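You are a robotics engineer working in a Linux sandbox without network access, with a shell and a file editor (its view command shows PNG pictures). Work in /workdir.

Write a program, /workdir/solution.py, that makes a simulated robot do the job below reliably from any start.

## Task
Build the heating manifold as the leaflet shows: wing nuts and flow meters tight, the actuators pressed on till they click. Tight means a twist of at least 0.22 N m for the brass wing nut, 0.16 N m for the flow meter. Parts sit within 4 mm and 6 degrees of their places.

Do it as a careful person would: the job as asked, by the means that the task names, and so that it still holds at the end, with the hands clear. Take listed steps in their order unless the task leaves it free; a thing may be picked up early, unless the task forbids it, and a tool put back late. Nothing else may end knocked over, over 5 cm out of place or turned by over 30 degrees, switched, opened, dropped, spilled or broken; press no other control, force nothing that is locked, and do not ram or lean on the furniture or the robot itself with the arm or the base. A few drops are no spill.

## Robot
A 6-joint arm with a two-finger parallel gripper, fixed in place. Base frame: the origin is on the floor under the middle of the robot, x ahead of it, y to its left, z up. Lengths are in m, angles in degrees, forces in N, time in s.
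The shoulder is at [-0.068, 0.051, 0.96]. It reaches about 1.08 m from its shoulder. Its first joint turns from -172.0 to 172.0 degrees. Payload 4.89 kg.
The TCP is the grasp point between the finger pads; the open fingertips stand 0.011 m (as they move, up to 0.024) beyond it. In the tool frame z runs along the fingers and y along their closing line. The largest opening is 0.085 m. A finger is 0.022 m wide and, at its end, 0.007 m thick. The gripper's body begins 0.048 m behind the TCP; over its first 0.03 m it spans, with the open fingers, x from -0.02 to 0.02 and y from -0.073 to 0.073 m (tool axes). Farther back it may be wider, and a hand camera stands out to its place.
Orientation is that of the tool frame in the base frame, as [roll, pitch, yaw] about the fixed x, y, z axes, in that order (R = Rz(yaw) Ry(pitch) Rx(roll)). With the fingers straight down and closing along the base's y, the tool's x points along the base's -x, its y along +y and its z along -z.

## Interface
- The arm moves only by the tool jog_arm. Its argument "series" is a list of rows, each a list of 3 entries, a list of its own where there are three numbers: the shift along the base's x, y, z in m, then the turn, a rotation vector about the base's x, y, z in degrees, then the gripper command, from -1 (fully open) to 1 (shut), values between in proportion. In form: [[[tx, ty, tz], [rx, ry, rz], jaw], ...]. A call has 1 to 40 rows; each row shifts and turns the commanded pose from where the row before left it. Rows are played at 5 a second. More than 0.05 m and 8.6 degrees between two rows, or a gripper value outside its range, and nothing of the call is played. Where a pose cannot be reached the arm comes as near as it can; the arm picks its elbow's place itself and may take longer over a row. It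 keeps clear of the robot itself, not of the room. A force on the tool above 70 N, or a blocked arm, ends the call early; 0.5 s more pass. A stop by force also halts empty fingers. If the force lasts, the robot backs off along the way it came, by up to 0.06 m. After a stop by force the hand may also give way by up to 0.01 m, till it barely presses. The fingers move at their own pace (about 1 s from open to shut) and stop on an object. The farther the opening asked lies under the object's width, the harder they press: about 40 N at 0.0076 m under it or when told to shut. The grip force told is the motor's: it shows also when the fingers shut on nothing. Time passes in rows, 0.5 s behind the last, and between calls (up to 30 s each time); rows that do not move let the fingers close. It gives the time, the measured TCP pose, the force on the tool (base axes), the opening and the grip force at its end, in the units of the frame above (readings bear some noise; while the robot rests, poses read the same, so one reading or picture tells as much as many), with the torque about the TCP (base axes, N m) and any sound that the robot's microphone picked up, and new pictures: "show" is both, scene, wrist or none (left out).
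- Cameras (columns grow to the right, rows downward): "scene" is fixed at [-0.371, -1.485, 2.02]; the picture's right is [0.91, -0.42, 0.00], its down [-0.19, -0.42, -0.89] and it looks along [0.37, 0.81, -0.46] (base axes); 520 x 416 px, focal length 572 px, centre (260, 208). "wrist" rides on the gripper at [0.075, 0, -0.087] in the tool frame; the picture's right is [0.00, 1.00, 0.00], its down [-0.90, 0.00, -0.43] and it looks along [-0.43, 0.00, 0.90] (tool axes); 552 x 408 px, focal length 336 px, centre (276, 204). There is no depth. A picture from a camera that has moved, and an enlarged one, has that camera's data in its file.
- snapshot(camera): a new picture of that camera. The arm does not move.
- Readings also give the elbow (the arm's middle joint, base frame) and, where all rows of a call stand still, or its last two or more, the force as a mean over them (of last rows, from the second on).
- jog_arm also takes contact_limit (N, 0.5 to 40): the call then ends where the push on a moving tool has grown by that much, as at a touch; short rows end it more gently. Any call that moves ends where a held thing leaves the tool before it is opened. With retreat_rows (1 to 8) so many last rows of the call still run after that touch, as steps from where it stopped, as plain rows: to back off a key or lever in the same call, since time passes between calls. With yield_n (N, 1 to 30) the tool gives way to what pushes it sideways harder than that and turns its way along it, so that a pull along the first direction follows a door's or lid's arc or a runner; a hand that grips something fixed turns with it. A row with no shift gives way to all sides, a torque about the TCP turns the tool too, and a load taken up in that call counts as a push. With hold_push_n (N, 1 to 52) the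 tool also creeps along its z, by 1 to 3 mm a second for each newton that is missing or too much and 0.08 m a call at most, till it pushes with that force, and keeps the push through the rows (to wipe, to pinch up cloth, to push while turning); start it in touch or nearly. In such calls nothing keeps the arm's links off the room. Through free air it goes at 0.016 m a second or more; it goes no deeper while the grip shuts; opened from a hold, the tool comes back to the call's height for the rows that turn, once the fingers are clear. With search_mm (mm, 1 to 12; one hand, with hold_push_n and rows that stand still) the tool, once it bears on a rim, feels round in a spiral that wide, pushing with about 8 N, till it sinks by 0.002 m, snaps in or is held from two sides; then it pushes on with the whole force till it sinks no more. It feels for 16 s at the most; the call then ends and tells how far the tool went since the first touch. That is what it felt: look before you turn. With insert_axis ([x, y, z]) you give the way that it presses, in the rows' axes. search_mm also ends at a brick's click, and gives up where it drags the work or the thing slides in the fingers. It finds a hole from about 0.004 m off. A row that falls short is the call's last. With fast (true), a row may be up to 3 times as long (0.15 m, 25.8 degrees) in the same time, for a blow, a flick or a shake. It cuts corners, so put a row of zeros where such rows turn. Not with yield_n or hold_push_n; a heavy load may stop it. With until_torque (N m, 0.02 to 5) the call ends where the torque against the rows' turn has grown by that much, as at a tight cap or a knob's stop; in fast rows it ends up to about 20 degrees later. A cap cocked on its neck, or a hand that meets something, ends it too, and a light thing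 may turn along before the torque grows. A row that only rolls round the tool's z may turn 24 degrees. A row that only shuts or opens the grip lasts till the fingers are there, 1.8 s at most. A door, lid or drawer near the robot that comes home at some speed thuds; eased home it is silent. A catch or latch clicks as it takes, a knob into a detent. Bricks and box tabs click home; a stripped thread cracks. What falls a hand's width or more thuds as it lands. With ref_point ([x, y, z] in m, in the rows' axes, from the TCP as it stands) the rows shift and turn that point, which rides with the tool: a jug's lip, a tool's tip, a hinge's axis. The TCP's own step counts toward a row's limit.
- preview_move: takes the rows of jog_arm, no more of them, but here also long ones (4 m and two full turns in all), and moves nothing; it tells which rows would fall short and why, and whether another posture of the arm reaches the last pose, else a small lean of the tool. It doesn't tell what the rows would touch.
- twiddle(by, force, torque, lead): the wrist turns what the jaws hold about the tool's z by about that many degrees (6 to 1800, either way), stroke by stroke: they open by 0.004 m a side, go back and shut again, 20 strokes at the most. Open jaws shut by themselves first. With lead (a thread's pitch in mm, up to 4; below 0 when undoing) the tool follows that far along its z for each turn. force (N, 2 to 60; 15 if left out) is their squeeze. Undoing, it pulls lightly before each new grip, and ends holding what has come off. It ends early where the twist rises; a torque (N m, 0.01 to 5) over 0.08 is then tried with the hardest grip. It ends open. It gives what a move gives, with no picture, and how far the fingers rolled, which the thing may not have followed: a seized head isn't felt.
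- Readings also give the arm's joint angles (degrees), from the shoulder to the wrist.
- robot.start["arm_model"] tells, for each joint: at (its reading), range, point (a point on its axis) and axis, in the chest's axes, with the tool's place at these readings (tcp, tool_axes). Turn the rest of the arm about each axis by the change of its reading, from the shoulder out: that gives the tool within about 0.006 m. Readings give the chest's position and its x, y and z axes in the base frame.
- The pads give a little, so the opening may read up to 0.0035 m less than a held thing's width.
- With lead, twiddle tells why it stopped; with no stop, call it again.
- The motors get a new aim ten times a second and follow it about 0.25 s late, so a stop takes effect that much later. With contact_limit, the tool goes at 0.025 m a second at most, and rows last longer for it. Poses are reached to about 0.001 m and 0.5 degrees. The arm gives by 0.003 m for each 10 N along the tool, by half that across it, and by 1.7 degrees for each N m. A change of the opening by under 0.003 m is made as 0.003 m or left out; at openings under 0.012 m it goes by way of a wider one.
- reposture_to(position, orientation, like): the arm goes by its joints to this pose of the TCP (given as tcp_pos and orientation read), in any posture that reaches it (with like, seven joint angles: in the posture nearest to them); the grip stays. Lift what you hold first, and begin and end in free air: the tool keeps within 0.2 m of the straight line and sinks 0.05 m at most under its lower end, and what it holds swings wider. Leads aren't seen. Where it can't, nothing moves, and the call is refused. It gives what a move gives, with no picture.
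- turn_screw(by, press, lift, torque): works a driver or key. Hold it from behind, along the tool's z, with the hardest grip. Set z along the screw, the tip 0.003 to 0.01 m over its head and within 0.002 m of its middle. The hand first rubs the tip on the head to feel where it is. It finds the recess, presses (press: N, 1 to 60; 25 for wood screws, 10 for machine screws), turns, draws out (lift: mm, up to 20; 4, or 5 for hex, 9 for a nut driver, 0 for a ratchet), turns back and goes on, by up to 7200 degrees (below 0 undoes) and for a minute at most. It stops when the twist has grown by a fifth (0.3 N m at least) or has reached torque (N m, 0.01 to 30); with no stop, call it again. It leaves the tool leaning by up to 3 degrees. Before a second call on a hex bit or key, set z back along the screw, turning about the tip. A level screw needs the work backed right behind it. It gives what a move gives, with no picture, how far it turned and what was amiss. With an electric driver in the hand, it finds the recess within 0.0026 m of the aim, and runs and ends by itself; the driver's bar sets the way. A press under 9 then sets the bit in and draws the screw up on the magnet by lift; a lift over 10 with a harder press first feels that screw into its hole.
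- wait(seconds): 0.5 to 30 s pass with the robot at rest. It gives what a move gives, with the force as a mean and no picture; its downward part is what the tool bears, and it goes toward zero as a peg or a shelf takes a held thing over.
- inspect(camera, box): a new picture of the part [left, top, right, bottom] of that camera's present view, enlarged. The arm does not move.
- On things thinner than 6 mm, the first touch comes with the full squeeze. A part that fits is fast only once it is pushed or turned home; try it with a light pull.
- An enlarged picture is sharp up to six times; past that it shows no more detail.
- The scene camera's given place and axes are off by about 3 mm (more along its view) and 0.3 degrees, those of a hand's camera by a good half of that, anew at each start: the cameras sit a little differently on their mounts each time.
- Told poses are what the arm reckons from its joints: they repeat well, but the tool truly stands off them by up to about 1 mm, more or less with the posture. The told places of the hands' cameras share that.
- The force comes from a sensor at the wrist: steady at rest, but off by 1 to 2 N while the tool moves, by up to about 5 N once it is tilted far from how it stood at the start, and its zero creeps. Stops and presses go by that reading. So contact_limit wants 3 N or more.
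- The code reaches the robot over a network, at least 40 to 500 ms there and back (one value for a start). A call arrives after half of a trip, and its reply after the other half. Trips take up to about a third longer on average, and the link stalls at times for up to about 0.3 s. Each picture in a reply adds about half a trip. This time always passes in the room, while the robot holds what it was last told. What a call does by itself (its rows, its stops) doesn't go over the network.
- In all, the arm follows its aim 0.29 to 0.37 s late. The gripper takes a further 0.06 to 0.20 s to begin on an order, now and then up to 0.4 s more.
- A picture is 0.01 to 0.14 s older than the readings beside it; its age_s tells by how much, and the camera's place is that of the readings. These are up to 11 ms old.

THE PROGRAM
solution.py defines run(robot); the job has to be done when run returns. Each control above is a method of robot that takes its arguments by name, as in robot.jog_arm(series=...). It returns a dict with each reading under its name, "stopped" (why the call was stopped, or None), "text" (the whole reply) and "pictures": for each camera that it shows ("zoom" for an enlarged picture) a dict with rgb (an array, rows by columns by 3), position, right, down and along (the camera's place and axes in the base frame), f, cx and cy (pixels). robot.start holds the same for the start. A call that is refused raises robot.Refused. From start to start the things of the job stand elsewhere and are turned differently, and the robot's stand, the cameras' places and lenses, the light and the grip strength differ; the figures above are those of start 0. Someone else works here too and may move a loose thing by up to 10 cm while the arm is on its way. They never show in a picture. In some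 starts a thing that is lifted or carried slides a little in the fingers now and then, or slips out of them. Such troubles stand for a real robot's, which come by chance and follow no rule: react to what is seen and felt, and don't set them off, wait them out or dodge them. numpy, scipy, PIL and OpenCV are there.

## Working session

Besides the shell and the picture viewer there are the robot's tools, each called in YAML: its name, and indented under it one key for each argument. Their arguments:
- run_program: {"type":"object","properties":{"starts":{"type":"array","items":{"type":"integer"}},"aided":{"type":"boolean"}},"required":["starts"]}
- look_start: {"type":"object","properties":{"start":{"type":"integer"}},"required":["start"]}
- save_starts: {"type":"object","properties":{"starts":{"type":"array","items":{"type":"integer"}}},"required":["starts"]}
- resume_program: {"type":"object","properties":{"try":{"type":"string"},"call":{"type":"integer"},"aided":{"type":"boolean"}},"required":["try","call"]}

Start 0 reads:
time: 0.0
tcp_pos: [0.1463, 0.5754, 0.9952]
orientation: [-180.0, 0.0, -180.0]
contact_force: [0.0, 0.0, 0.0]
torque: [0.0, 0.0, 0.0]
opening: 0.0852
grip_force: 0.1
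joint angles: [68.2, 13.4, 0.0, 96.9, 110.3, 90.0, 68.2]
elbow: [0.0897, 0.0941, 1.373]
chest position: [-0.0001, 0.0002, 0.96]
chest axes: [[1.0, 0.0, 0.0], [0.0, 1.0, 0.0], [0.0, 0.0, 1.0]]
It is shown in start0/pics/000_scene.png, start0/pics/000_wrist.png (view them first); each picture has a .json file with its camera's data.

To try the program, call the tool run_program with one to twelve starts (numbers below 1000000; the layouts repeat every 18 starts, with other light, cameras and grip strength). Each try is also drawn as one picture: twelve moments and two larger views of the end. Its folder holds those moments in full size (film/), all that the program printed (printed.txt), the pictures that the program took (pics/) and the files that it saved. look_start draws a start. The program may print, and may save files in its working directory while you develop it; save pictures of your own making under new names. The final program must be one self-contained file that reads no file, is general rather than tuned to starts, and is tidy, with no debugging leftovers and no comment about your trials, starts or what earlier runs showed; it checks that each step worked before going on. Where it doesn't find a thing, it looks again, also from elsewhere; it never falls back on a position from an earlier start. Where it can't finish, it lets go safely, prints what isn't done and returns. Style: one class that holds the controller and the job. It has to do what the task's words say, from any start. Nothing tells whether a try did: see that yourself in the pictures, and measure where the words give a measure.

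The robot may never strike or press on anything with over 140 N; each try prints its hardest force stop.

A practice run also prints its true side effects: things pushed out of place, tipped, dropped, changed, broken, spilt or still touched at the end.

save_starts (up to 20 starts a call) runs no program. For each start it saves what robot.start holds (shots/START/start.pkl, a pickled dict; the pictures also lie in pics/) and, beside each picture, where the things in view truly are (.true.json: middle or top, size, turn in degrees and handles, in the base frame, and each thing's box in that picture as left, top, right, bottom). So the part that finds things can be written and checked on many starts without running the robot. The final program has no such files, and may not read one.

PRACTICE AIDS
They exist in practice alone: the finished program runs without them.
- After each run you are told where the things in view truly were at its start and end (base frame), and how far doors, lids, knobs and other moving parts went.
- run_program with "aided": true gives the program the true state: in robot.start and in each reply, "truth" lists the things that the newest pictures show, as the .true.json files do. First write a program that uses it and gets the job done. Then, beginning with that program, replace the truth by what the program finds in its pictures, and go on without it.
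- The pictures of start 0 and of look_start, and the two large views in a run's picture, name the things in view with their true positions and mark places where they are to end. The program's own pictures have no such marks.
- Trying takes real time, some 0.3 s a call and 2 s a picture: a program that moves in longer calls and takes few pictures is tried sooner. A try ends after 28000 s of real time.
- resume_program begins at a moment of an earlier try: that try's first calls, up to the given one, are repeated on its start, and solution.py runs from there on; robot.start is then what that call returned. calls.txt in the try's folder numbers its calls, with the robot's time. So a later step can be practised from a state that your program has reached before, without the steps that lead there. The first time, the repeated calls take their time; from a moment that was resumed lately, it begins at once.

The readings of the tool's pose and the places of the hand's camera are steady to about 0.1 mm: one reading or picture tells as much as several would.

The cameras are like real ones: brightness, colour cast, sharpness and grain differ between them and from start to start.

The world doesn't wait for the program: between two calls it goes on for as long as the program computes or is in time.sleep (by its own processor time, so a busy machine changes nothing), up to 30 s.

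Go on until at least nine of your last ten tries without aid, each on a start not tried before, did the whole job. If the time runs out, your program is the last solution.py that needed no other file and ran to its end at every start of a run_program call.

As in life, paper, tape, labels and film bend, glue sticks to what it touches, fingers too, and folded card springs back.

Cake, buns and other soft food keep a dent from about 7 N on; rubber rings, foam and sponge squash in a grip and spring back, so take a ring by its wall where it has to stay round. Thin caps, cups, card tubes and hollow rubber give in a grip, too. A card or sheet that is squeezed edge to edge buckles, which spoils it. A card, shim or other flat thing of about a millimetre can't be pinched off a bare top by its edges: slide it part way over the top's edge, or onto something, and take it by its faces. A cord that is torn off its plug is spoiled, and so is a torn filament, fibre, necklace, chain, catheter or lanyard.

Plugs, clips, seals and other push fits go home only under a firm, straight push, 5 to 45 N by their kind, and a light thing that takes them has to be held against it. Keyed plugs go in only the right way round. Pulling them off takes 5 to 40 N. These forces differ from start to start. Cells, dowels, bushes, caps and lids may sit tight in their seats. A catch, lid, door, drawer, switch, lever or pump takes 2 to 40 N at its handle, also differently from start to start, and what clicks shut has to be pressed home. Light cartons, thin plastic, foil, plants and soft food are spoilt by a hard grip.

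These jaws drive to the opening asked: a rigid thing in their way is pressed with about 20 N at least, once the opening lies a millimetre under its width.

```bash
cd /workdir; ls -laR . | head -50; cat start0/pics/*.json; nproc; free -g; python3 -V
```

```text
.:
total 16
drwxr-xr-x  4 agent agent 4096 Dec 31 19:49 .
drwxr-xr-x 22 root  root  4096 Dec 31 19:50 ..
drwxr-xr-x  2 agent agent 4096 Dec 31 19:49 pics
drwxr-xr-x  3 agent agent 4096 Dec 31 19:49 start0

./pics:
total 8
drwxr-xr-x 2 agent agent 4096 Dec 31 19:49 .
drwxr-xr-x 4 agent agent 4096 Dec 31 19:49 ..

./start0:
total 12
drwxr-xr-x 3 agent agent 4096 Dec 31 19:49 .
drwxr-xr-x 4 agent agent 4096 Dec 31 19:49 ..
drwxr-xr-x 2 agent agent 4096 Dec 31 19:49 pics

./start0/pics:
total 728
drwxr-xr-x 2 agent agent   4096 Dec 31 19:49 .
drwxr-xr-x 3 agent agent   4096 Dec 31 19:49 ..
-rw-r--r-- 1 agent agent    194 Jan  1  1970 000_scene.json
-rw-r--r-- 1 agent agent 366888 Jan  1  1970 000_scene.png
-rw-r--r-- 1 agent agent    188 Jan  1  1970 000_wrist.json
-rw-r--r-- 1 agent agent 357975 Jan  1  1970 000_wrist.png
{"position": [-0.371, -1.485, 2.02], "right": [0.909, -0.4168, 0.0], "down": [-0.1936, -0.4221, -0.8857], "along": [0.3692, 0.805, -0.4643], "f": 571.5, "cx": 260.0, "cy": 208.0, "age_s": 0.122}{"position": [0.0707, 0.575, 1.0821], "right": [-0.0006, 1.0, -0.0003], "down": [0.9028, 0.0007, 0.43], "along": [0.43, 0.0, -0.9028], "f": 336.3, "cx": 276.0, "cy": 204.0, "age_s": 0.038}2
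               total        used        free      shared  buff/cache   available
Mem:               3           0           3           0           0           3
Swap:              0           0           0
Python 3.13.15
```

View /workdir/start0/pics/000_scene.png

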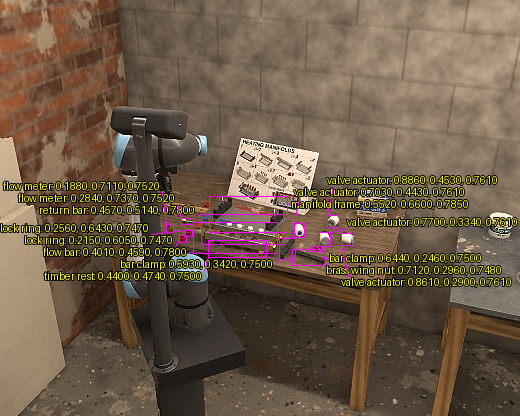

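View /workdir/start0/pics/000_wrist.png

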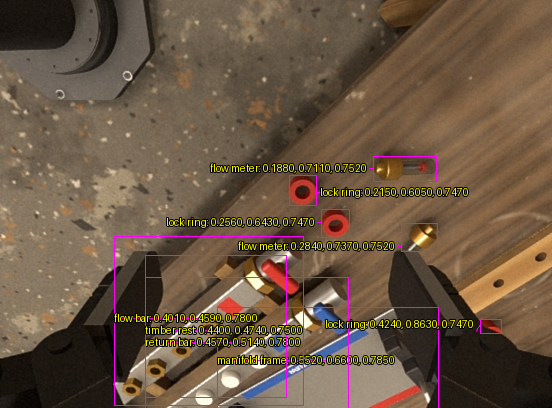

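save_starts:
  starts: [0,1,2,3,4,5,6,7,8,9,10,11,12,13,14,15,16,17]

```text
shots/0: start.pkl, pics/000_scene.true.json, pics/000_wrist.true.json
shots/1: start.pkl, pics/000_scene.true.json, pics/000_wrist.true.json
shots/2: start.pkl, pics/000_scene.true.json, pics/000_wrist.true.json
shots/3: start.pkl, pics/000_scene.true.json, pics/000_wrist.true.json
shots/4: start.pkl, pics/000_scene.true.json, pics/000_wrist.true.json
shots/5: start.pkl, pics/000_scene.true.json, pics/000_wrist.true.json
shots/6: start.pkl, pics/000_scene.true.json, pics/000_wrist.true.json
shots/7: start.pkl, pics/000_scene.true.json, pics/000_wrist.true.json
shots/8: start.pkl, pics/000_scene.true.json, pics/000_wrist.true.json
shots/9: start.pkl, pics/000_scene.true.json, pics/000_wrist.true.json
shots/10: start.pkl, pics/000_scene.true.json, pics/000_wrist.true.json
shots/11: start.pkl, pics/000_scene.true.json, pics/000_wrist.true.json
shots/12: start.pkl, pics/000_scene.true.json, pics/000_wrist.true.json
shots/13: start.pkl, pics/000_scene.true.json, pics/000_wrist.true.json
shots/14: start.pkl, pics/000_scene.true.json, pics/000_wrist.true.json
shots/15: start.pkl, pics/000_scene.true.json, pics/000_wrist.true.json
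shots/16: start.pkl, pics/000_scene.true.json, pics/000_wrist.true.json
shots/17: start.pkl, pics/000_scene.true.json, pics/000_wrist.true.json
```

look_start:
  start: 1

```text
time: 0.0
tcp_pos: [0.3967, 0.306, 1.0495]
orientation: [-180.0, 0.0, -180.0]
contact_force: [0.0, 0.0, 0.0]
torque: [0.0, 0.0, 0.0]
opening: 0.0852
grip_force: 0.2
joint angles: [25.1, -6.3, 0.0, 109.7, 103.4, 90.0, 25.1]
elbow: [0.015, -0.0132, 1.3821]
chest position: [0.0001, 0.0002, 0.9599]
chest axes: [[1.0, 0.0, 0.0], [0.0, 1.0, 0.0], [0.0, 0.0, 1.0]]
pictures: runs/002_start1/pics/000_scene.png, runs/002_start1/pics/000_wrist.png
```

```bash
cd /workdir; ls -R shots/0; cat shots/0/pics/000_scene.true.json; echo; cat shots/0/pics/000_wrist.true.json; echo; python3 -c "
import pickle
s=pickle.load(open('shots/0/start.pkl','rb'))
for k,v in s.items():
    if k=='pictures':
        for kk,vv in v.items(): print(kk,{a:(b if a!='rgb' else b.shape) for a,b in vv.items()})
    else: print(k,v)
"; pip list 2>/dev/null
```

```text
shots/0:
pics
start.pkl

shots/0/pics:
000_scene.json
000_scene.png
000_scene.true.json
000_wrist.json
000_wrist.png
000_wrist.true.json
{"time_s": 0.0, "things": [{"name": "manifold frame", "centre": [0.552, 0.66, 0.785], "size": [0.32, 0.17, 0.089], "yaw": -51.0, "tilt": 0, "foot_top_z": [0.74, 0.829], "box": [209, 196, 287, 232]}, {"name": "flow bar", "centre": [0.401, 0.459, 0.78], "size": [0.376, 0.046, 0.072], "yaw": -46.0, "tilt": 0, "foot_top_z": [0.744, 0.816], "box": [193, 222, 277, 253]}, {"name": "return bar", "centre": [0.457, 0.514, 0.78], "size": [0.376, 0.046, 0.072], "yaw": -46.0, "tilt": 0, "foot_top_z": [0.744, 0.816], "box": [201, 214, 283, 244]}, {"name": "bar clamp", "centre": [0.593, 0.342, 0.75], "size": [0.02, 0.142, 0.02], "yaw": 133.0, "tilt":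 0, "foot_top_z": [0.74, 0.76], "box": [279, 238, 295, 259]}, {"name": "bar clamp", "centre": [0.644, 0.246, 0.75], "size": [0.02, 0.142, 0.02], "yaw": -145.0, "tilt": 0, "foot_top_z": [0.74, 0.76], "box": [292, 249, 325, 265]}, {"name": "lock ring", "centre": [0.424, 0.863, 0.747], "size": [0.029, 0.029, 0.015], "yaw": 125.0, "tilt": 0, "foot_top_z": [0.74, 0.755]}, {"name": "lock ring", "centre": [0.215, 0.605, 0.747], "size": [0.029, 0.029, 0.015], "yaw": 64.0, "tilt": 0, "foot_top_z": [0.74, 0.755], "box": [179, 235, 186, 242]}, {"name": "lock ring", "centre": [0.256, 0.643, 0.747], "size": [0.029, 0.029, 0.015], "yaw": -46.0, "tilt": 0, "foot_top_z": [0.74, 0.755], "box": [185, 230, 192, 236]}, {"name": "brass wing nut", "centre": [0.712, 0.296, 0.748], "size": [0.039, 0.017, 0.023], "yaw": 146.0, "tilt": 90, "foot_top_z": [0.74, 0.757], "box": [312, 246, 322, 251]}, {"name": "flow meter", "centre": [0.284, 0.737, 0.752], "size": [0.026, 0.026, 0.064], "yaw": -113.0, "tilt": 98, "foot_top_z": [0.73, 0.773], "box": [181, 218, 193, 224]}, {"name": "valve actuator", "centre": [0.703, 0.443, 0.761], "size": [0.043, 0.043, 0.056], "yaw": -110.0, "tilt": 90, "foot_top_z": [0.74, 0.783], "box": [294, 223, 304, 237]}, {"name": "flow meter", "centre": [0.188, 0.711, 0.752], "size": [0.026, 0.026, 0.064], "yaw": 168.0, "tilt": 98, "foot_top_z": [0.73, 0.774], "box": [166, 224, 173, 232]}, {"name": "valve actuator", "centre": [0.77, 0.334, 0.761], "size": [0.043, 0.043, 0.056], "yaw": 71.0, "tilt": 90, "foot_top_z": [0.74, 0.783], "box": [319, 232, 330, 246]}, {"name": "valve actuator", "centre": [0.861, 0.29, 0.761], "size": [0.043, 0.043, 0.056], "yaw": 128.0, "tilt": 90, "foot_top_z": [0.74, 0.783], "box": [341, 233, 355, 245]}, {"name": "valve actuator", "centre": [0.886,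 0.453, 0.761], "size": [0.043, 0.043, 0.056], "yaw": 37.0, "tilt": 90, "foot_top_z": [0.74, 0.783], "box": [327, 215, 339, 227]}, {"name": "timber rest", "centre": [0.44, 0.474, 0.75], "size": [0.252, 0.136, 0.02], "yaw": -46.0, "tilt": 0, "foot_top_z": [0.74, 0.76], "box": [208, 240, 266, 257]}]}
{"time_s": 0.0, "things": [{"name": "manifold frame", "centre": [0.552, 0.66, 0.785], "size": [0.32, 0.17, 0.089], "yaw": -51.0, "tilt": 0, "foot_top_z": [0.74, 0.829], "box": [217, 307, 438, 408]}, {"name": "flow bar", "centre": [0.401, 0.459, 0.78], "size": [0.376, 0.046, 0.072], "yaw": -46.0, "tilt": 0, "foot_top_z": [0.744, 0.816], "box": [114, 236, 303, 405]}, {"name": "return bar", "centre": [0.457, 0.514, 0.78], "size": [0.376, 0.046, 0.072], "yaw": -46.0, "tilt": 0, "foot_top_z": [0.744, 0.816], "box": [145, 277, 348, 408]}, {"name": "bar clamp", "centre": [0.593, 0.342, 0.75], "size": [0.02, 0.142, 0.02], "yaw": 133.0, "tilt": 0, "foot_top_z": [0.74, 0.76]}, {"name": "bar clamp", "centre": [0.644, 0.246, 0.75], "size": [0.02, 0.142, 0.02], "yaw": -145.0, "tilt": 0, "foot_top_z": [0.74, 0.76]}, {"name": "lock ring", "centre": [0.424, 0.863, 0.747], "size": [0.029, 0.029, 0.015], "yaw": 125.0, "tilt": 0, "foot_top_z": [0.74, 0.755], "box": [480, 319, 501, 333]}, {"name": "lock ring", "centre": [0.215, 0.605, 0.747], "size": [0.029, 0.029, 0.015], "yaw": 64.0, "tilt": 0, "foot_top_z": [0.74, 0.755], "box": [289, 175, 316, 205]}, {"name": "lock ring", "centre": [0.256, 0.643, 0.747], "size": [0.029, 0.029, 0.015], "yaw": -46.0, "tilt": 0, "foot_top_z": [0.74, 0.755], "box": [321, 209, 349, 237]}, {"name": "brass wing nut", "centre": [0.712, 0.296, 0.748], "size": [0.039, 0.017, 0.023], "yaw": 146.0, "tilt": 90, "foot_top_z": [0.74, 0.757]}, {"name": "flow meter", "centre":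 [0.284, 0.737, 0.752], "size": [0.026, 0.026, 0.064], "yaw": -113.0, "tilt": 98, "foot_top_z": [0.73, 0.773], "box": [401, 223, 437, 251]}, {"name": "valve actuator", "centre": [0.703, 0.443, 0.761], "size": [0.043, 0.043, 0.056], "yaw": -110.0, "tilt": 90, "foot_top_z": [0.74, 0.783]}, {"name": "flow meter", "centre": [0.188, 0.711, 0.752], "size": [0.026, 0.026, 0.064], "yaw": 168.0, "tilt": 98, "foot_top_z": [0.73, 0.774], "box": [373, 156, 436, 181]}, {"name": "valve actuator", "centre": [0.77, 0.334, 0.761], "size": [0.043, 0.043, 0.056], "yaw": 71.0, "tilt": 90, "foot_top_z": [0.74, 0.783]}, {"name": "valve actuator", "centre": [0.861, 0.29, 0.761], "size": [0.043, 0.043, 0.056], "yaw": 128.0, "tilt": 90, "foot_top_z": [0.74, 0.783]}, {"name": "valve actuator", "centre": [0.886, 0.453, 0.761], "size": [0.043, 0.043, 0.056], "yaw": 37.0, "tilt": 90, "foot_top_z": [0.74, 0.783]}, {"name": "timber rest", "centre": [0.44, 0.474, 0.75], "size": [0.252, 0.136, 0.02], "yaw": -46.0, "tilt": 0, "foot_top_z": [0.74, 0.76], "box": [145, 255, 286, 397]}]}
stopped None
text time: 0.0
tcp_pos: [0.1463, 0.5754, 0.9952]
orientation: [-180.0, 0.0, -180.0]
contact_force: [0.0, 0.0, 0.0]
torque: [0.0, 0.0, 0.0]
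opening: 0.0852
grip_force: 0.1
joint angles: [68.2, 13.4, 0.0, 96.9, 110.3, 90.0, 68.2]
elbow: [0.0897, 0.0941, 1.373]
chest position: [-0.0001, 0.0002, 0.96]
chest axes: [[1.0, 0.0, 0.0], [0.0, 1.0, 0.0], [0.0, 0.0, 1.0]]
time 0.0
tcp_pos [0.1463, 0.5754, 0.9952]
orientation [-180.0, 0.0, -180.0]
contact_force [0.0, 0.0, 0.0]
torque [0.0, 0.0, 0.0]
opening 0.0852
grip_force 0.1
joint angles [68.2, 13.4, 0.0, 96.9, 110.3, 90.0, 68.2]
elbow [0.0897, 0.0941, 1.373]
chest position [-0.0001, 0.0002, 0.96]
chest axes [[1.0, 0.0, 0.0], [0.0, 1.0, 0.0], [0.0, 0.0, 1.0]]
scene {'position': array([-0.371, -1.485,  2.02 ]), 'right': array([ 0.909 , -0.4168,  0.    ]), 'down': array([-0.1936, -0.4221, -0.8857]), 'along': array([ 0.3692,  0.805 , -0.4643]), 'f': 571.5, 'cx': 260.0, 'cy': 208.0, 'age_s': 0.122, 'rgb': (416, 520, 3)}
wrist {'position': array([0.0707, 0.575 , 1.0821]), 'right': array([-6.e-04,  1.e+00, -3.e-04]), 'down': array([9.028e-01, 7.000e-04, 4.300e-01]), 'along': array([ 0.43  ,  0.    , -0.9028]), 'f': 336.3, 'cx': 276.0, 'cy': 204.0, 'age_s': 0.038, 'rgb': (408, 552, 3)}
arm_model {'at': [68.15, 13.43, 0.0, 96.91, 110.3, 89.99, 68.15], 'range': [[-170.0, 170.0], [-95.0, 112.0], [0.0, 0.0], [2.0, 164.0], [-66.0, 273.0], [-170.0, 170.0], [-175.0, 175.0]], 'point': [[0.06, 0.0, 0.0], [-0.0681, 0.0514, 0.0], [-0.0681, 0.0514, 0.0], [0.0902, 0.0942, 0.4134], [0.227, 0.4354, 0.2772], [0.1092, 0.4826, 0.2772], [0.1463, 0.5754, 0.1771]], 'axis': [[0.0, 0.0, 1.0], [-0.9282, 0.3722, 0.0], [0.0, 0.0, 0.0], [-0.9282, 0.3722, 0.0], [0.9282, -0.3722, 0.0], [-0.3722, -0.9282, 0.0005], [-0.0003, -0.0005, -1.0]], 'slides': [False, False, False, False, False, False, False], 'tcp': [0.1463, 0.5753, 0.0351], 'tool_axes': [[-1.0, 0.0, 0.0003], [0.0, 1.0, -0.0005], [-0.0003, -0.0005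, -1.0]]}
```

View /workdir/runs/002_start1/pics/000_scene.png

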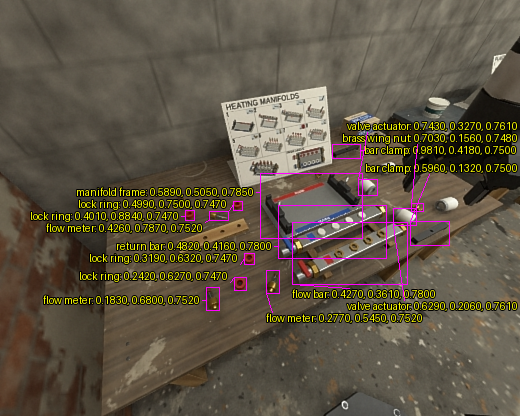

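View /workdir/runs/002_start1/pics/000_wrist.png

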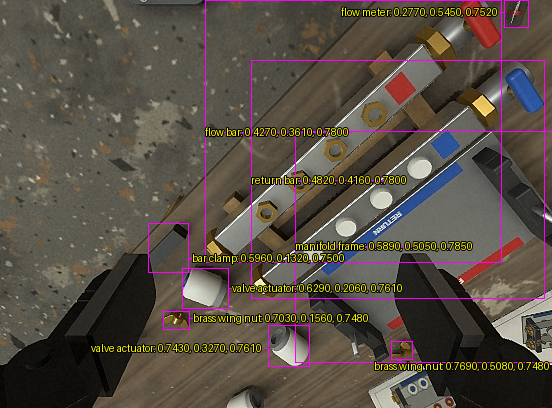

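```bash
cd /workdir; cat > mont.py <<'E'
import pickle,sys,numpy as np,cv2
for cam in ['scene','wrist']:
  for g in range(2):
    ims=[]
    for i in range(g*9,g*9+9):
        s=pickle.load(open(f'shots/{i}/start.pkl','rb'))
        im=s['pictures'][cam]['rgb'][:,:,::-1].copy()
        cv2.putText(im,str(i),(5,25),0,0.8,(0,255,255),2)
        ims.append(im)
    m=np.vstack([np.hstack(ims[r*3:r*3+3]) for r in range(3)])
    cv2.imwrite(f'pics/m_{cam}{g}.png',m)
E
python3 mont.py; python3 - <<'E'
import pickle,json,numpy as np
np.set_printoptions(precision=3,suppress=True)
for i in range(18):
    s=pickle.load(open(f'/workdir/shots/{i}/start.pkl','rb'))
    c=s['pictures']['scene']; w=s['pictures']['wrist']
    print(i,s['tcp_pos'],s['orientation'],s['chest position'],c['position'],c['f'],c['rgb'].shape,w['f'],w['rgb'].shape, s['arm_model']['point'][0])
    t=json.load(open(f'/workdir/shots/{i}/pics/000_scene.true.json'))['things']
    from collections import Counter
    print('   ',dict(Counter(x['name'] for x in t)))
    print('   ',[(x['centre'],x['yaw'],x['size']) for x in t if x['name'] in('manifold frame','flow bar','return bar')])
E
pip list 2>/dev/null; which gcc g++ cc
```

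```text
0 [0.1463, 0.5754, 0.9952] [-180.0, 0.0, -180.0] [-0.0001, 0.0002, 0.96] [-0.371 -1.485  2.02 ] 571.5 (416, 520, 3) 336.3 (408, 552, 3) [0.06, 0.0, 0.0]
    {'manifold frame': 1, 'flow bar': 1, 'return bar': 1, 'bar clamp': 2, 'lock ring': 3, 'brass wing nut': 1, 'flow meter': 2, 'valve actuator': 4, 'timber rest': 1}
    [([0.552, 0.66, 0.785], -51.0, [0.32, 0.17, 0.089]), ([0.401, 0.459, 0.78], -46.0, [0.376, 0.046, 0.072]), ([0.457, 0.514, 0.78], -46.0, [0.376, 0.046, 0.072])]
1 [0.3967, 0.306, 1.0495] [-180.0, 0.0, -180.0] [0.0001, 0.0002, 0.9599] [0.05  0.5   1.294] 209.7 (416, 520, 3) 336.3 (408, 552, 3) [0.06, 0.0, 0.0]
    {'manifold frame': 1, 'flow bar': 1, 'return bar': 1, 'bar clamp': 2, 'lock ring': 4, 'brass wing nut': 2, 'flow meter': 3, 'valve actuator': 2}
    [([0.589, 0.505, 0.785], -44.0, [0.32, 0.17, 0.089]), ([0.427, 0.361, 0.78], -45.0, [0.376, 0.046, 0.072]), ([0.482, 0.416, 0.78], -45.0, [0.376, 0.046, 0.072])]
2 [0.0665, 0.5666, 1.0665] [180.0, 0.0, -180.0] [-0.0002, -0.0001, 0.96] [0.05  0.65  1.454] 248.4 (416, 520, 3) 336.3 (408, 552, 3) [0.06, 0.0, 0.0]
    {'manifold frame': 1, 'flow bar': 1, 'return bar': 1, 'bar clamp': 2, 'lock ring': 4, 'brass wing nut': 2, 'flow meter': 3, 'valve actuator': 2}
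    [([0.565, 0.611, 0.785], -45.0, [0.32, 0.17, 0.089]), ([0.386, 0.478, 0.78], -48.0, [0.376, 0.046, 0.072]), ([0.443, 0.53, 0.78], -48.0, [0.376, 0.046, 0.072])]
3 [0.0735, 0.4275, 1.009] [-179.9, 0.0, -180.0] [0.0, -0.0001, 0.9601] [ 0.402 -0.85   2.09 ] 571.5 (416, 520, 3) 336.3 (408, 552, 3) [0.06, 0.0, 0.0]
    {'manifold frame': 1, 'flow bar': 1, 'return bar': 1, 'bar clamp': 2, 'lock ring': 4, 'brass wing nut': 2, 'flow meter': 3, 'valve actuator': 2}
    [([0.47, 0.612, 0.785], -45.0, [0.32, 0.17, 0.089]), ([0.311, 0.473, 0.78], -46.0, [0.376, 0.046, 0.072]), ([0.367, 0.527, 0.78], -46.0, [0.376, 0.046, 0.072])]
4 [0.3423, 0.5133, 0.9854] [180.0, -0.1, -180.0] [0.0001, -0.0001, 0.96] [ 0.544 -0.911  2.026] 571.5 (416, 520, 3) 336.3 (408, 552, 3) [0.06, 0.0, 0.0]
    {'manifold frame': 1, 'flow bar': 1, 'return bar': 1, 'bar clamp': 2, 'lock ring': 4, 'brass wing nut': 2, 'flow meter': 3, 'valve actuator': 2}
    [([0.541, 0.541, 0.785], -45.0, [0.32, 0.17, 0.089]), ([0.35, 0.412, 0.78], -45.0, [0.376, 0.046, 0.072]), ([0.405, 0.468, 0.78], -45.0, [0.376, 0.046, 0.072])]
5 [0.56, -0.0238, 1.0777] [-180.0, 0.0, -180.0] [0.0, -0.0001, 0.9599] [-0.144 -1.303  2.089] 571.5 (416, 520, 3) 336.3 (408, 552, 3) [0.06, 0.0, 0.0]
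    {'manifold frame': 1, 'flow bar': 1, 'return bar': 1, 'bar clamp': 2, 'lock ring': 4, 'brass wing nut': 2, 'flow meter': 3, 'valve actuator': 2}
    [([0.632, -0.229, 0.785], -85.0, [0.32, 0.17, 0.089]), ([0.406, -0.243, 0.78], -90.0, [0.376, 0.046, 0.072]), ([0.484, -0.243, 0.78], -90.0, [0.376, 0.046, 0.072])]
6 [0.5324, 0.1749, 1.0817] [180.0, 0.0, 180.0] [-0.0001, -0.0, 0.9599] [ 0.926 -0.48   2.221] 571.5 (416, 520, 3) 336.3 (408, 552, 3) [0.06, 0.0, 0.0]
    {'manifold frame': 1, 'flow bar': 1, 'return bar': 1, 'bar clamp': 2, 'lock ring': 3, 'brass wing nut': 2, 'flow meter': 2, 'valve actuator': 4}
    [([0.541, 0.541, 0.785], -45.0, [0.32, 0.17, 0.089]), ([0.4, 0.367, 0.78], -42.0, [0.376, 0.046, 0.072]), ([0.452, 0.425, 0.78], -42.0, [0.376, 0.046, 0.072])]
7 [0.1292, 0.4147, 1.0012] [180.0, 0.0, -180.0] [0.0001, 0.0001, 0.9601] [-0.32  -1.923  2.   ] 571.5 (416, 520, 3) 336.3 (408, 552, 3) [0.06, 0.0, 0.0]
    {'manifold frame': 1, 'flow bar': 1, 'return bar': 1, 'bar clamp': 2, 'lock ring': 3, 'brass wing nut': 1, 'flow meter': 3, 'valve actuator': 4}
    [([0.506, 0.506, 0.785], -45.0, [0.32, 0.17, 0.089]), ([0.349, 0.354, 0.78], -46.0, [0.376, 0.046, 0.072]), ([0.405, 0.409, 0.78], -46.0, [0.376, 0.046, 0.072])]
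8 [0.5605, 0.0006, 1.0479] [180.0, 0.0, -180.0] [-0.0001, -0.0, 0.96] [0.05  0.65  1.454] 180.0 (416, 520, 3) 336.3 (408, 552, 3) [0.06, 0.0, 0.0]
    {'manifold frame': 1, 'flow bar': 1, 'return bar': 1, 'bar clamp': 2, 'lock ring': 4, 'brass wing nut': 2, 'flow meter': 3, 'valve actuator': 2}
    [([0.576, 0.576, 0.785], -45.0, [0.32, 0.17, 0.089]), ([0.434, 0.408, 0.78], -47.0, [0.376, 0.046, 0.072]), ([0.491, 0.461, 0.78], -47.0, [0.376, 0.046, 0.072])]
9 [0.3302, 0.3233, 1.0571] [-179.9, -0.1, -179.9] [-0.0002, -0.0001, 0.9601] [0.4   0.65  1.294] 174.3 (416, 520, 3) 336.3 (408, 552, 3) [0.06, 0.0, 0.0]
    {'manifold frame': 1, 'flow bar': 1, 'return bar': 1, 'bar clamp': 2, 'lock ring': 4, 'brass wing nut': 2, 'valve actuator': 3, 'flow meter': 2}
    [([0.521, 0.588, 0.785], -49.0, [0.32, 0.17, 0.089]), ([0.353, 0.433, 0.78], -45.0, [0.376, 0.046, 0.072]), ([0.408, 0.489, 0.78], -45.0, [0.376, 0.046, 0.072])]
10 [0.5074, 0.1336, 1.0715] [180.0, 0.0, 180.0] [-0.0, -0.0002, 0.96] [-0.515 -1.608  2.198] 571.5 (416, 520, 3) 336.3 (408, 552, 3) [0.06, 0.0, 0.0]
    {'manifold frame': 1, 'flow bar': 1, 'return bar': 1, 'bar clamp': 2, 'brass wing nut': 2, 'valve actuator': 4, 'flow meter': 1, 'timber rest': 1}
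    [([0.505, 0.506, 0.785], -45.0, [0.32, 0.17, 0.089]), ([0.353, 0.363, 0.78], -45.0, [0.376, 0.046, 0.072]), ([0.408, 0.418, 0.78], -45.0, [0.376, 0.046, 0.072])]
11 [0.0159, 0.5913, 1.0137] [180.0, 0.0, 180.0] [0.0, -0.0002, 0.9602] [0.4   0.65  1.454] 174.3 (416, 520, 3) 336.3 (408, 552, 3) [0.06, 0.0, 0.0]
    {'manifold frame': 1, 'flow bar': 1, 'return bar': 1, 'bar clamp': 2, 'lock ring': 4, 'brass wing nut': 2, 'flow meter': 3, 'valve actuator': 2}
    [([0.473, 0.575, 0.785], -47.0, [0.32, 0.17, 0.089]), ([0.28, 0.466, 0.78], -45.0, [0.376, 0.046, 0.072]), ([0.335, 0.521, 0.78], -45.0, [0.376, 0.046, 0.072])]
12 [0.4752, 0.2721, 1.0311] [180.0, 0.1, 180.0] [0.0001, -0.0002, 0.96] [ 0.529 -1.07   2.085] 571.5 (416, 520, 3) 336.3 (408, 552, 3) [0.06, 0.0, 0.0]
    {'manifold frame': 1, 'flow bar': 1, 'return bar': 1, 'bar clamp': 2, 'lock ring': 3, 'brass wing nut': 2, 'flow meter': 3, 'valve actuator': 3}
    [([0.632, 0.431, 0.785], -44.0, [0.32, 0.17, 0.089]), ([0.473, 0.254, 0.78], -36.0, [0.376, 0.046, 0.072]), ([0.519, 0.317, 0.78], -36.0, [0.376, 0.046, 0.072])]
13 [0.5837, 0.1557, 1.0941] [-180.0, 0.0, -180.0] [0.0, 0.0001, 0.9601] [-0.946 -1.748  2.167] 571.5 (416, 520, 3) 336.3 (408, 552, 3) [0.06, 0.0, 0.0]
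    {'manifold frame': 1, 'flow bar': 1, 'return bar': 1, 'bar clamp': 2, 'brass wing nut': 2, 'valve actuator': 4}
    [([0.456, 0.564, 0.785], 137.0, [0.32, 0.17, 0.089]), ([0.323, 0.373, 0.78], -42.0, [0.376, 0.046, 0.072]), ([0.375, 0.431, 0.78], -42.0, [0.376, 0.046, 0.072])]
14 [0.6028, -0.0731, 1.0632] [-179.9, 0.1, -179.9] [-0.0001, 0.0002, 0.9601] [ 1.249 -2.012  1.993] 571.5 (416, 520, 3) 336.3 (408, 552, 3) [0.06, 0.0, 0.0]
    {'manifold frame': 1, 'flow bar': 1, 'return bar': 1, 'bar clamp': 2, 'brass wing nut': 2, 'valve actuator': 4}
    [([0.612, 0.476, 0.785], 135.0, [0.32, 0.17, 0.089]), ([0.443, 0.343, 0.78], -48.0, [0.376, 0.046, 0.072]), ([0.5, 0.396, 0.78], -48.0, [0.376, 0.046, 0.072])]
15 [0.5514, 0.1017, 1.0193] [180.0, 0.0, -179.9] [-0.0001, -0.0, 0.9599] [-1.181 -2.058  2.21 ] 571.5 (416, 520, 3) 336.3 (408, 552, 3) [0.06, 0.0, 0.0]
    {'manifold frame': 1, 'flow bar': 1, 'return bar': 1, 'bar clamp': 2, 'brass wing nut': 2, 'valve actuator': 4}
    [([0.47, 0.612, 0.785], -45.0, [0.32, 0.17, 0.089]), ([0.301, 0.457, 0.78], -44.0, [0.376, 0.046, 0.072]), ([0.356, 0.513, 0.78], -44.0, [0.376, 0.046, 0.072])]
16 [0.5404, 0.149, 1.0403] [179.9, 0.0, -179.9] [0.0001, 0.0001, 0.96] [0.4   0.65  1.454] 174.3 (416, 520, 3) 336.3 (408, 552, 3) [0.06, 0.0, 0.0]
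    {'manifold frame': 1, 'flow bar': 1, 'return bar': 1, 'bar clamp': 2, 'lock ring': 4, 'brass wing nut': 2, 'flow meter': 3, 'valve actuator': 2}
    [([0.447, 0.571, 0.785], -44.0, [0.32, 0.17, 0.089]), ([0.313, 0.388, 0.78], -45.0, [0.376, 0.046, 0.072]), ([0.368, 0.443, 0.78], -45.0, [0.376, 0.046, 0.072])]
17 [0.5158, 0.2898, 1.0774] [-180.0, 0.0, 180.0] [-0.0001, -0.0, 0.9598] [ 0.472 -1.221  2.15 ] 571.5 (416, 520, 3) 336.3 (408, 552, 3) [0.06, 0.0, 0.0]
    {'manifold frame': 1, 'flow bar': 1, 'return bar': 1, 'bar clamp': 2, 'lock ring': 3, 'brass wing nut': 2, 'flow meter': 3, 'valve actuator': 3}
    [([0.435, 0.576, 0.785], -45.0, [0.32, 0.17, 0.089]), ([0.282, 0.433, 0.78], -45.0, [0.376, 0.046, 0.072]), ([0.337, 0.489, 0.78], -45.0, [0.376, 0.046, 0.072])]which: no gcc in (/usr/local/sbin:/usr/local/bin:/usr/sbin:/usr/bin:/sbin:/bin)
which: no g++ in (/usr/local/sbin:/usr/local/bin:/usr/sbin:/usr/bin:/sbin:/bin)
which: no cc in (/usr/local/sbin:/usr/local/bin:/usr/sbin:/usr/bin:/sbin:/bin)
```

View /workdir/pics/m_scene0.png

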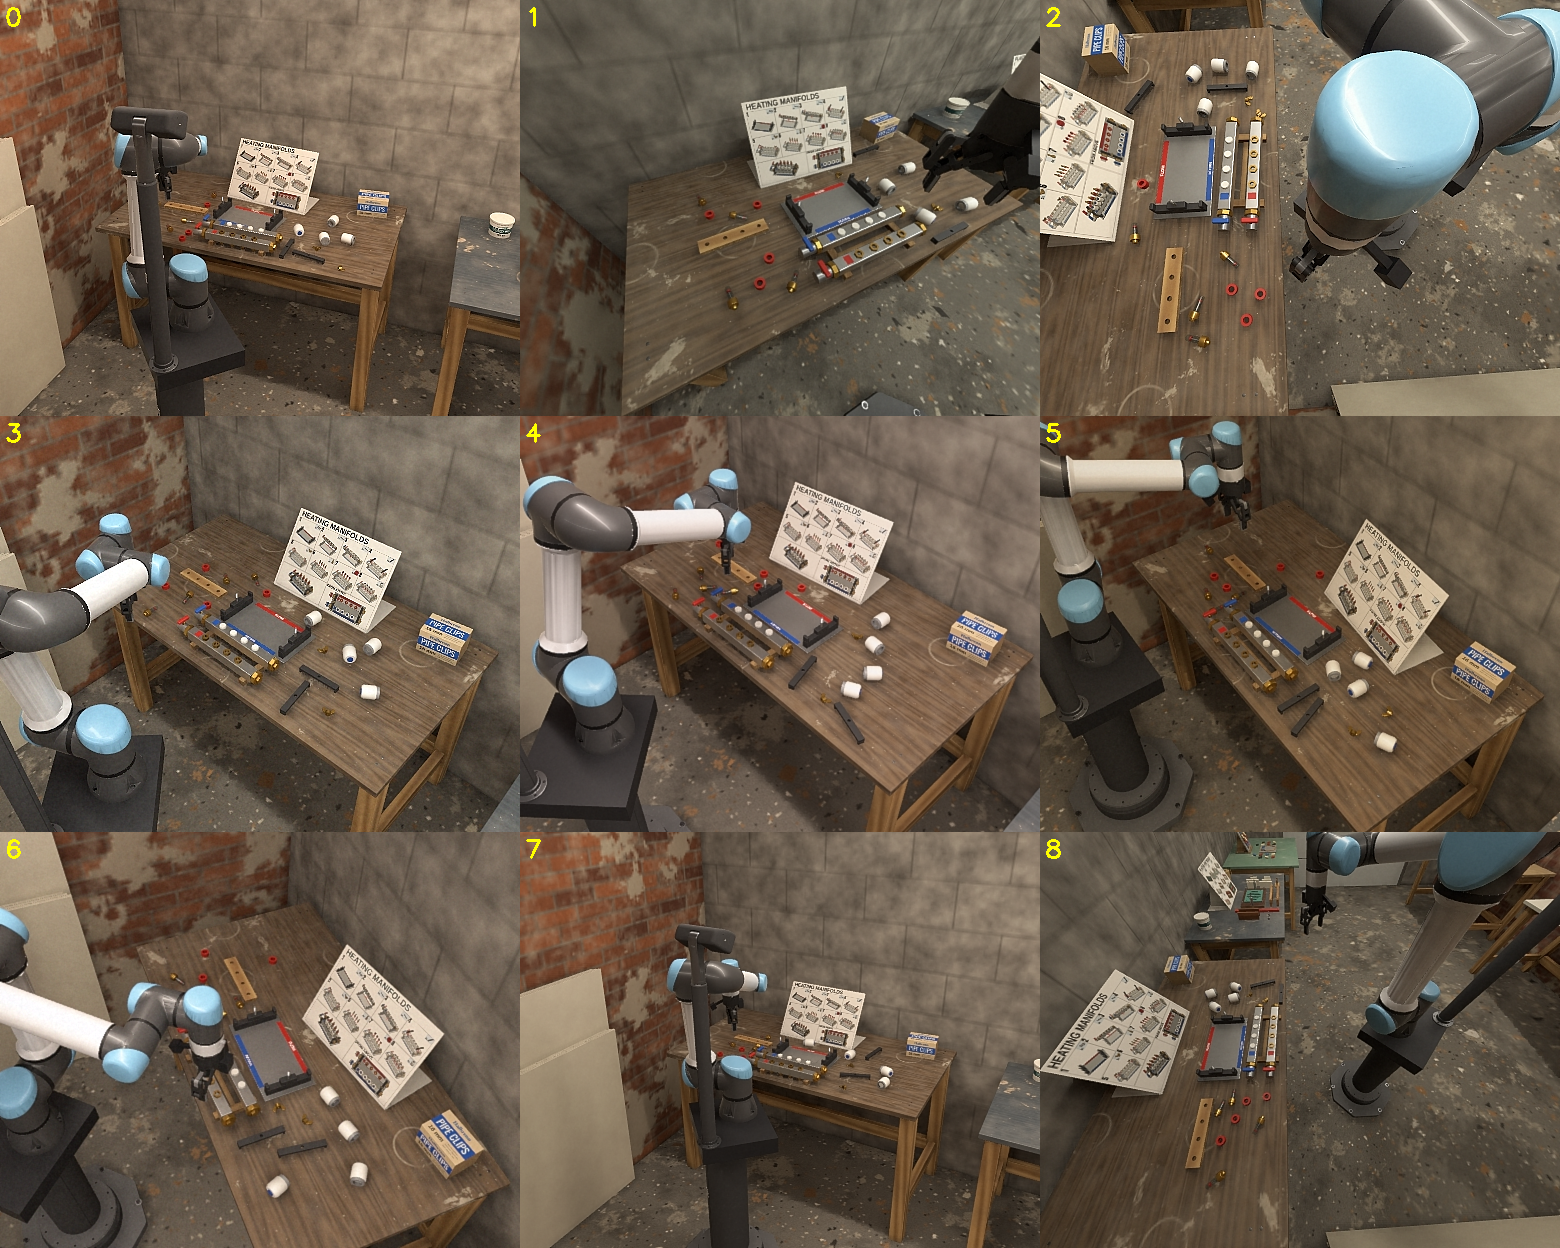

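View /workdir/pics/m_scene1.png

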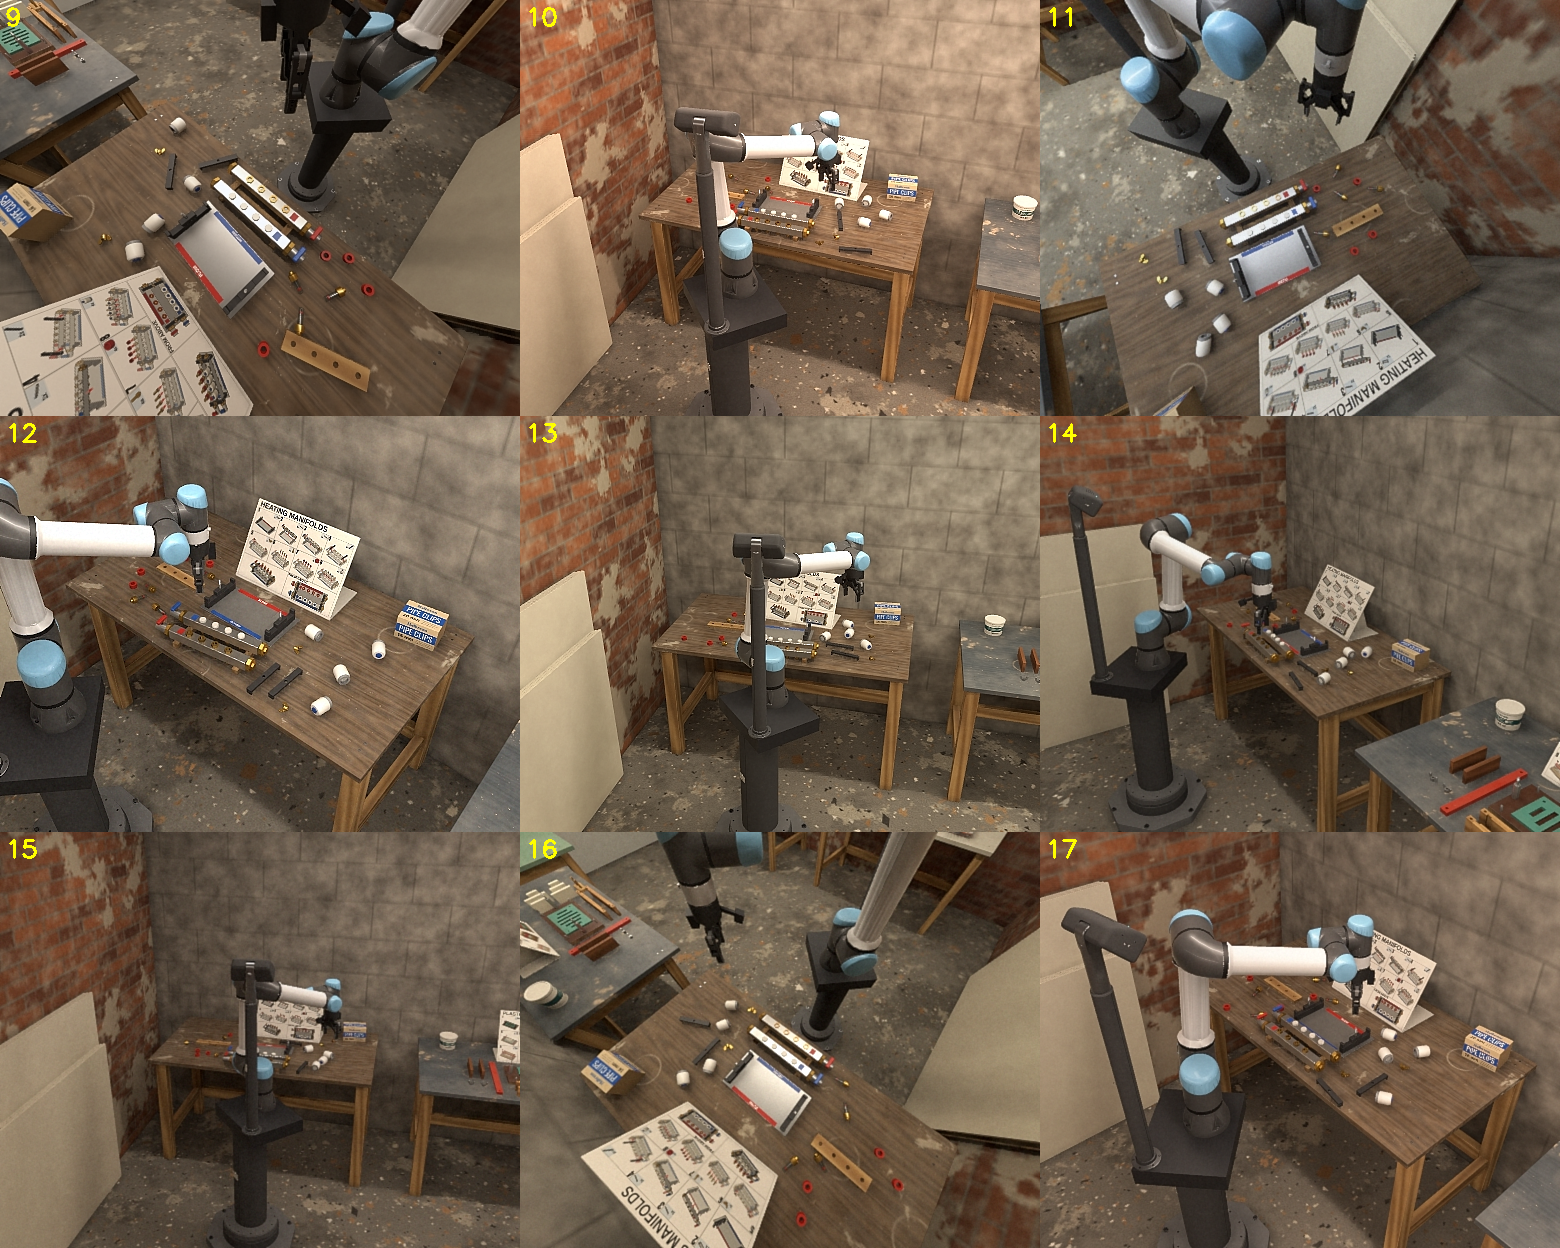

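```bash
cd /workdir; cat > base.py <<'E'
import numpy as np, cv2, pickle
from scipy.spatial.transform import Rotation as Rot
def unit(v):
    v=np.asarray(v,float); return v/np.linalg.norm(v)
class B:
    def __init__(s,robot):
        s.r=robot; s.last=robot.start; s.jaw=-1.0; s.n=0
    def pose(s):
        return np.array(s.last['tcp_pos']),Rot.from_euler('xyz',s.last['orientation'],degrees=True).as_matrix()
    def rows(s,p,R,jaw=None,step=0.045,turn=8.0):
        p0,R0=s.pose()
        if jaw is not None: s.jaw=jaw
        rv=np.degrees(Rot.from_matrix(R@R0.T).as_rotvec()); d=np.asarray(p)-p0
        n=max(1,int(np.ceil(np.linalg.norm(d)/step)),int(np.ceil(np.linalg.norm(rv)/turn)))
        return [[list(map(float,d/n)),list(map(float,rv/n)),float(s.jaw)] for _ in range(n)]
    def move(s,p,R=None,jaw=None,step=0.045,turn=8.0,**k):
        if R is None: R=s.pose()[1]
        rows=s.rows(p,R,jaw,step,turn)
        for i in range(0,len(rows),40):
            s.last=s.r.jog_arm(series=rows[i:i+40],**k)
            if s.last['stopped']: print('STOP',s.last['stopped']); break
        return s.last
    def save(s,pic,name):
        cv2.imwrite(name+'.png',pic['rgb'][:,:,::-1]); pickle.dump((pic,{k:v for k,v in s.last.items() if k not in('pictures','wrist','scene')}),open(name+'.pkl','wb'))
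    def snap(s,name,cam='wrist'):
        r=s.r.snapshot(camera=cam); s.save(r['pictures'][cam],name); return r['pictures'][cam]
    def zoom(s,name,box,cam='wrist'):
        r=s.r.inspect(camera=cam,box=box); s.save(r['pictures']['zoom'],name); return r['pictures']['zoom']
CAM=np.array([0.075,0,-0.087]); CA=np.radians(25.47)
def down(yaw):
    "fingers down; camera leans toward heading yaw (tool -x)"
    return Rot.from_euler('z',yaw,degrees=True).as_matrix()@np.diag([-1.,1,-1])
def campose(target,yaw,elev,dist):
    "camera looks at target, heading yaw, elev below the horizontal"
    R=down(yaw); tilt=(90-25.47)-elev
    R=R@Rot.from_euler('y',-tilt,degrees=True).as_matrix()
    al=R@np.array([-np.sin(CA),0,np.cos(CA)])
    return np.asarray(target)-al*dist-R@CAM,R
E
cat > body.py <<'E'
def run(robot):
    b=B(robot)
    print([k for k in robot.start]); print(dir(robot))
    b.zoom('s_leaf',[215,80,335,190],'scene')
    c=np.array([0.589+0.16,0.505+0.16,0.90])
    p,R=campose(c,45,30,0.40)
    print(p,R)
    b.move(p+[0,0,0.05],R)
    print(b.last['text'])
    b.snap('w0')
    for i,box in enumerate([[100,40,290,200],[260,40,450,200],[100,160,290,320],[260,160,450,320]]): b.zoom(f'z{i}',box)
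E
cat base.py body.py > solution.py
```

```text
(no output)
```

run_program:
  starts: [1]
  aided: true

```text
start 1: the program ran to its end; ended at 3 s after 7 calls; force stops 0; side effects: none; picture: runs/003_start1/film.png
truly, at the start (base frame, m): manifold frame middle [0.589, 0.505, 0.785], turned -44.0 degrees; flow bar middle [0.427, 0.361, 0.78], turned -45.0 degrees; return bar middle [0.482, 0.416, 0.78], turned -45.0 degrees; bar clamp middle [0.981, 0.418, 0.75], turned 48.0 degrees; bar clamp middle [0.596, 0.132, 0.75], turned -135.0 degrees; lock ring middle [0.401, 0.884, 0.747], turned -110.0 degrees; lock ring middle [0.499, 0.75, 0.747], turned -92.0 degrees; lock ring middle [0.319, 0.632, 0.747], turned 65.0 degrees; lock ring middle [0.242, 0.627, 0.747], turned 178.0 degrees; brass wing nut middle [0.703, 0.156, 0.748], turned 64.0 degrees; brass wing nut middle [0.769, 0.508, 0.748], turned -23.0 degrees; flow meter middle [0.426, 0.787, 0.752], turned -83.0 degrees; valve actuator middle [0.629, 0.206, 0.761], turned -117.0 degrees; flow meter middle [0.277, 0.545, 0.752], turned 1.0 degrees; valve actuator middle [0.743, 0.327, 0.761], turned 44.0 degrees; flow meter middle [0.183, 0.68, 0.752], turned 49.0 degrees
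truly, at the end (base frame, m): manifold frame middle [0.589, 0.505, 0.785], turned -44.0 degrees; flow bar middle [0.427, 0.361, 0.78], turned -45.0 degrees; return bar middle [0.482, 0.416, 0.78], turned -45.0 degrees; bar clamp middle [0.981, 0.418, 0.75], turned 48.0 degrees; bar clamp middle [0.596, 0.132, 0.75], turned -135.0 degrees; lock ring middle [0.401, 0.884, 0.747], turned -110.0 degrees; lock ring middle [0.499, 0.75, 0.747], turned -92.0 degrees; lock ring middle [0.319, 0.632, 0.747], turned 65.0 degrees; lock ring middle [0.242, 0.627, 0.747], turned 178.0 degrees; brass wing nut middle [0.703, 0.156, 0.748], turned 64.0 degrees; brass wing nut middle [0.769, 0.508, 0.748], turned -23.0 degrees; flow meter middle [0.426, 0.787, 0.752], turned -83.0 degrees; valve actuator middle [0.629, 0.206, 0.761], turned -117.0 degrees; flow meter middle [0.277, 0.545, 0.752], turned 1.0 degrees; valve actuator middle [0.743, 0.327, 0.761], turned 44.0 degrees; flow meter middle [0.183, 0.68, 0.752], turned 49.0 degrees
['stopped', 'text', 'time', 'tcp_pos', 'orientation', 'contact_force', 'torque', 'opening', 'grip_force', 'joint angles', 'elbow', 'chest position', 'chest axes', 'truth', 'pictures', 'arm_model']
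['Refused', '__class__', '__copy__', '__deepcopy__', '__delattr__', '__dict__', '__dir__', '__doc__', '__eq__', '__firstlineno__', '__format__', '__ge__', '__getattr__', '__getattribute__', '__getstate__', '__gt__', '__hash__', '__init__', '__init_subclass__', '__le__', '__lt__', '__module__', '__ne__', '__new__', '__reduce__', '__reduce_ex__', '__repr__', '__setattr__', '__sizeof__', '__static_attributes__', '__str__', '__subclasshook__', '__weakref__', '_answer', '_n', 'start']
[0.58261207 0.49861207 1.07083966] [[-0.58253543 -0.70710678  0.40081476]
 [-0.58253543  0.70710678  0.40081476]
 [-0.56683767  0.         -0.82382951]]
time: 2.5
tcp_pos: [0.582, 0.4989, 1.1205]
orientation: [-179.8, 34.3, -135.1]
contact_force: [0.0, 0.4, 1.0]
torque: [-0.06, 0.06, -0.01]
opening: 0.0852
grip_force: 0.0
joint angles: [30.3, 14.9, 0.0, 90.8, 139.2, 82.0, -12.1]
elbow: [0.151, 0.061, 1.3711]
joints allow a turn about the tool's z of: [180.0, -160.0]
chest position: [0.0002, 0.0002, 0.9599]
chest axes: [[1.0, 0.0, 0.0], [0.0, 1.0, 0.0], [0.0, 0.0, 1.0]]
```

```bash
cd /workdir; ls -R runs/003_start1 | head -60; cat runs/003_start1/calls.txt
```

```text
runs/003_start1:
calls.txt
film
film.png
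pics
printed.txt
s_leaf.pkl
s_leaf.png
solution.py
w0.pkl
w0.png
z0.pkl
z0.png
z1.pkl
z1.png
z2.pkl
z2.png
z3.pkl
z3.png

runs/003_start1/film:
00_0s.png
01_0s.png
02_0s.png
03_0s.png
04_0s.png
05_0s.png
06_3s.png
07_3s.png
08_3s.png
09_3s.png
10_3s.png
11_3s.png

runs/003_start1/pics:
000_scene.json
000_scene.png
000_wrist.json
000_wrist.png
001_zoom.json
001_zoom.png
003_wrist.json
003_wrist.png
004_zoom.json
004_zoom.png
005_zoom.json
005_zoom.png
006_zoom.json
006_zoom.png
007_zoom.json
007_zoom.png
1 0.1 s inspect
2 2.5 s jog_arm
3 2.5 s snapshot
4 2.6 s inspect
5 2.7 s inspect
6 2.9 s inspect
7 3.0 s inspect
```

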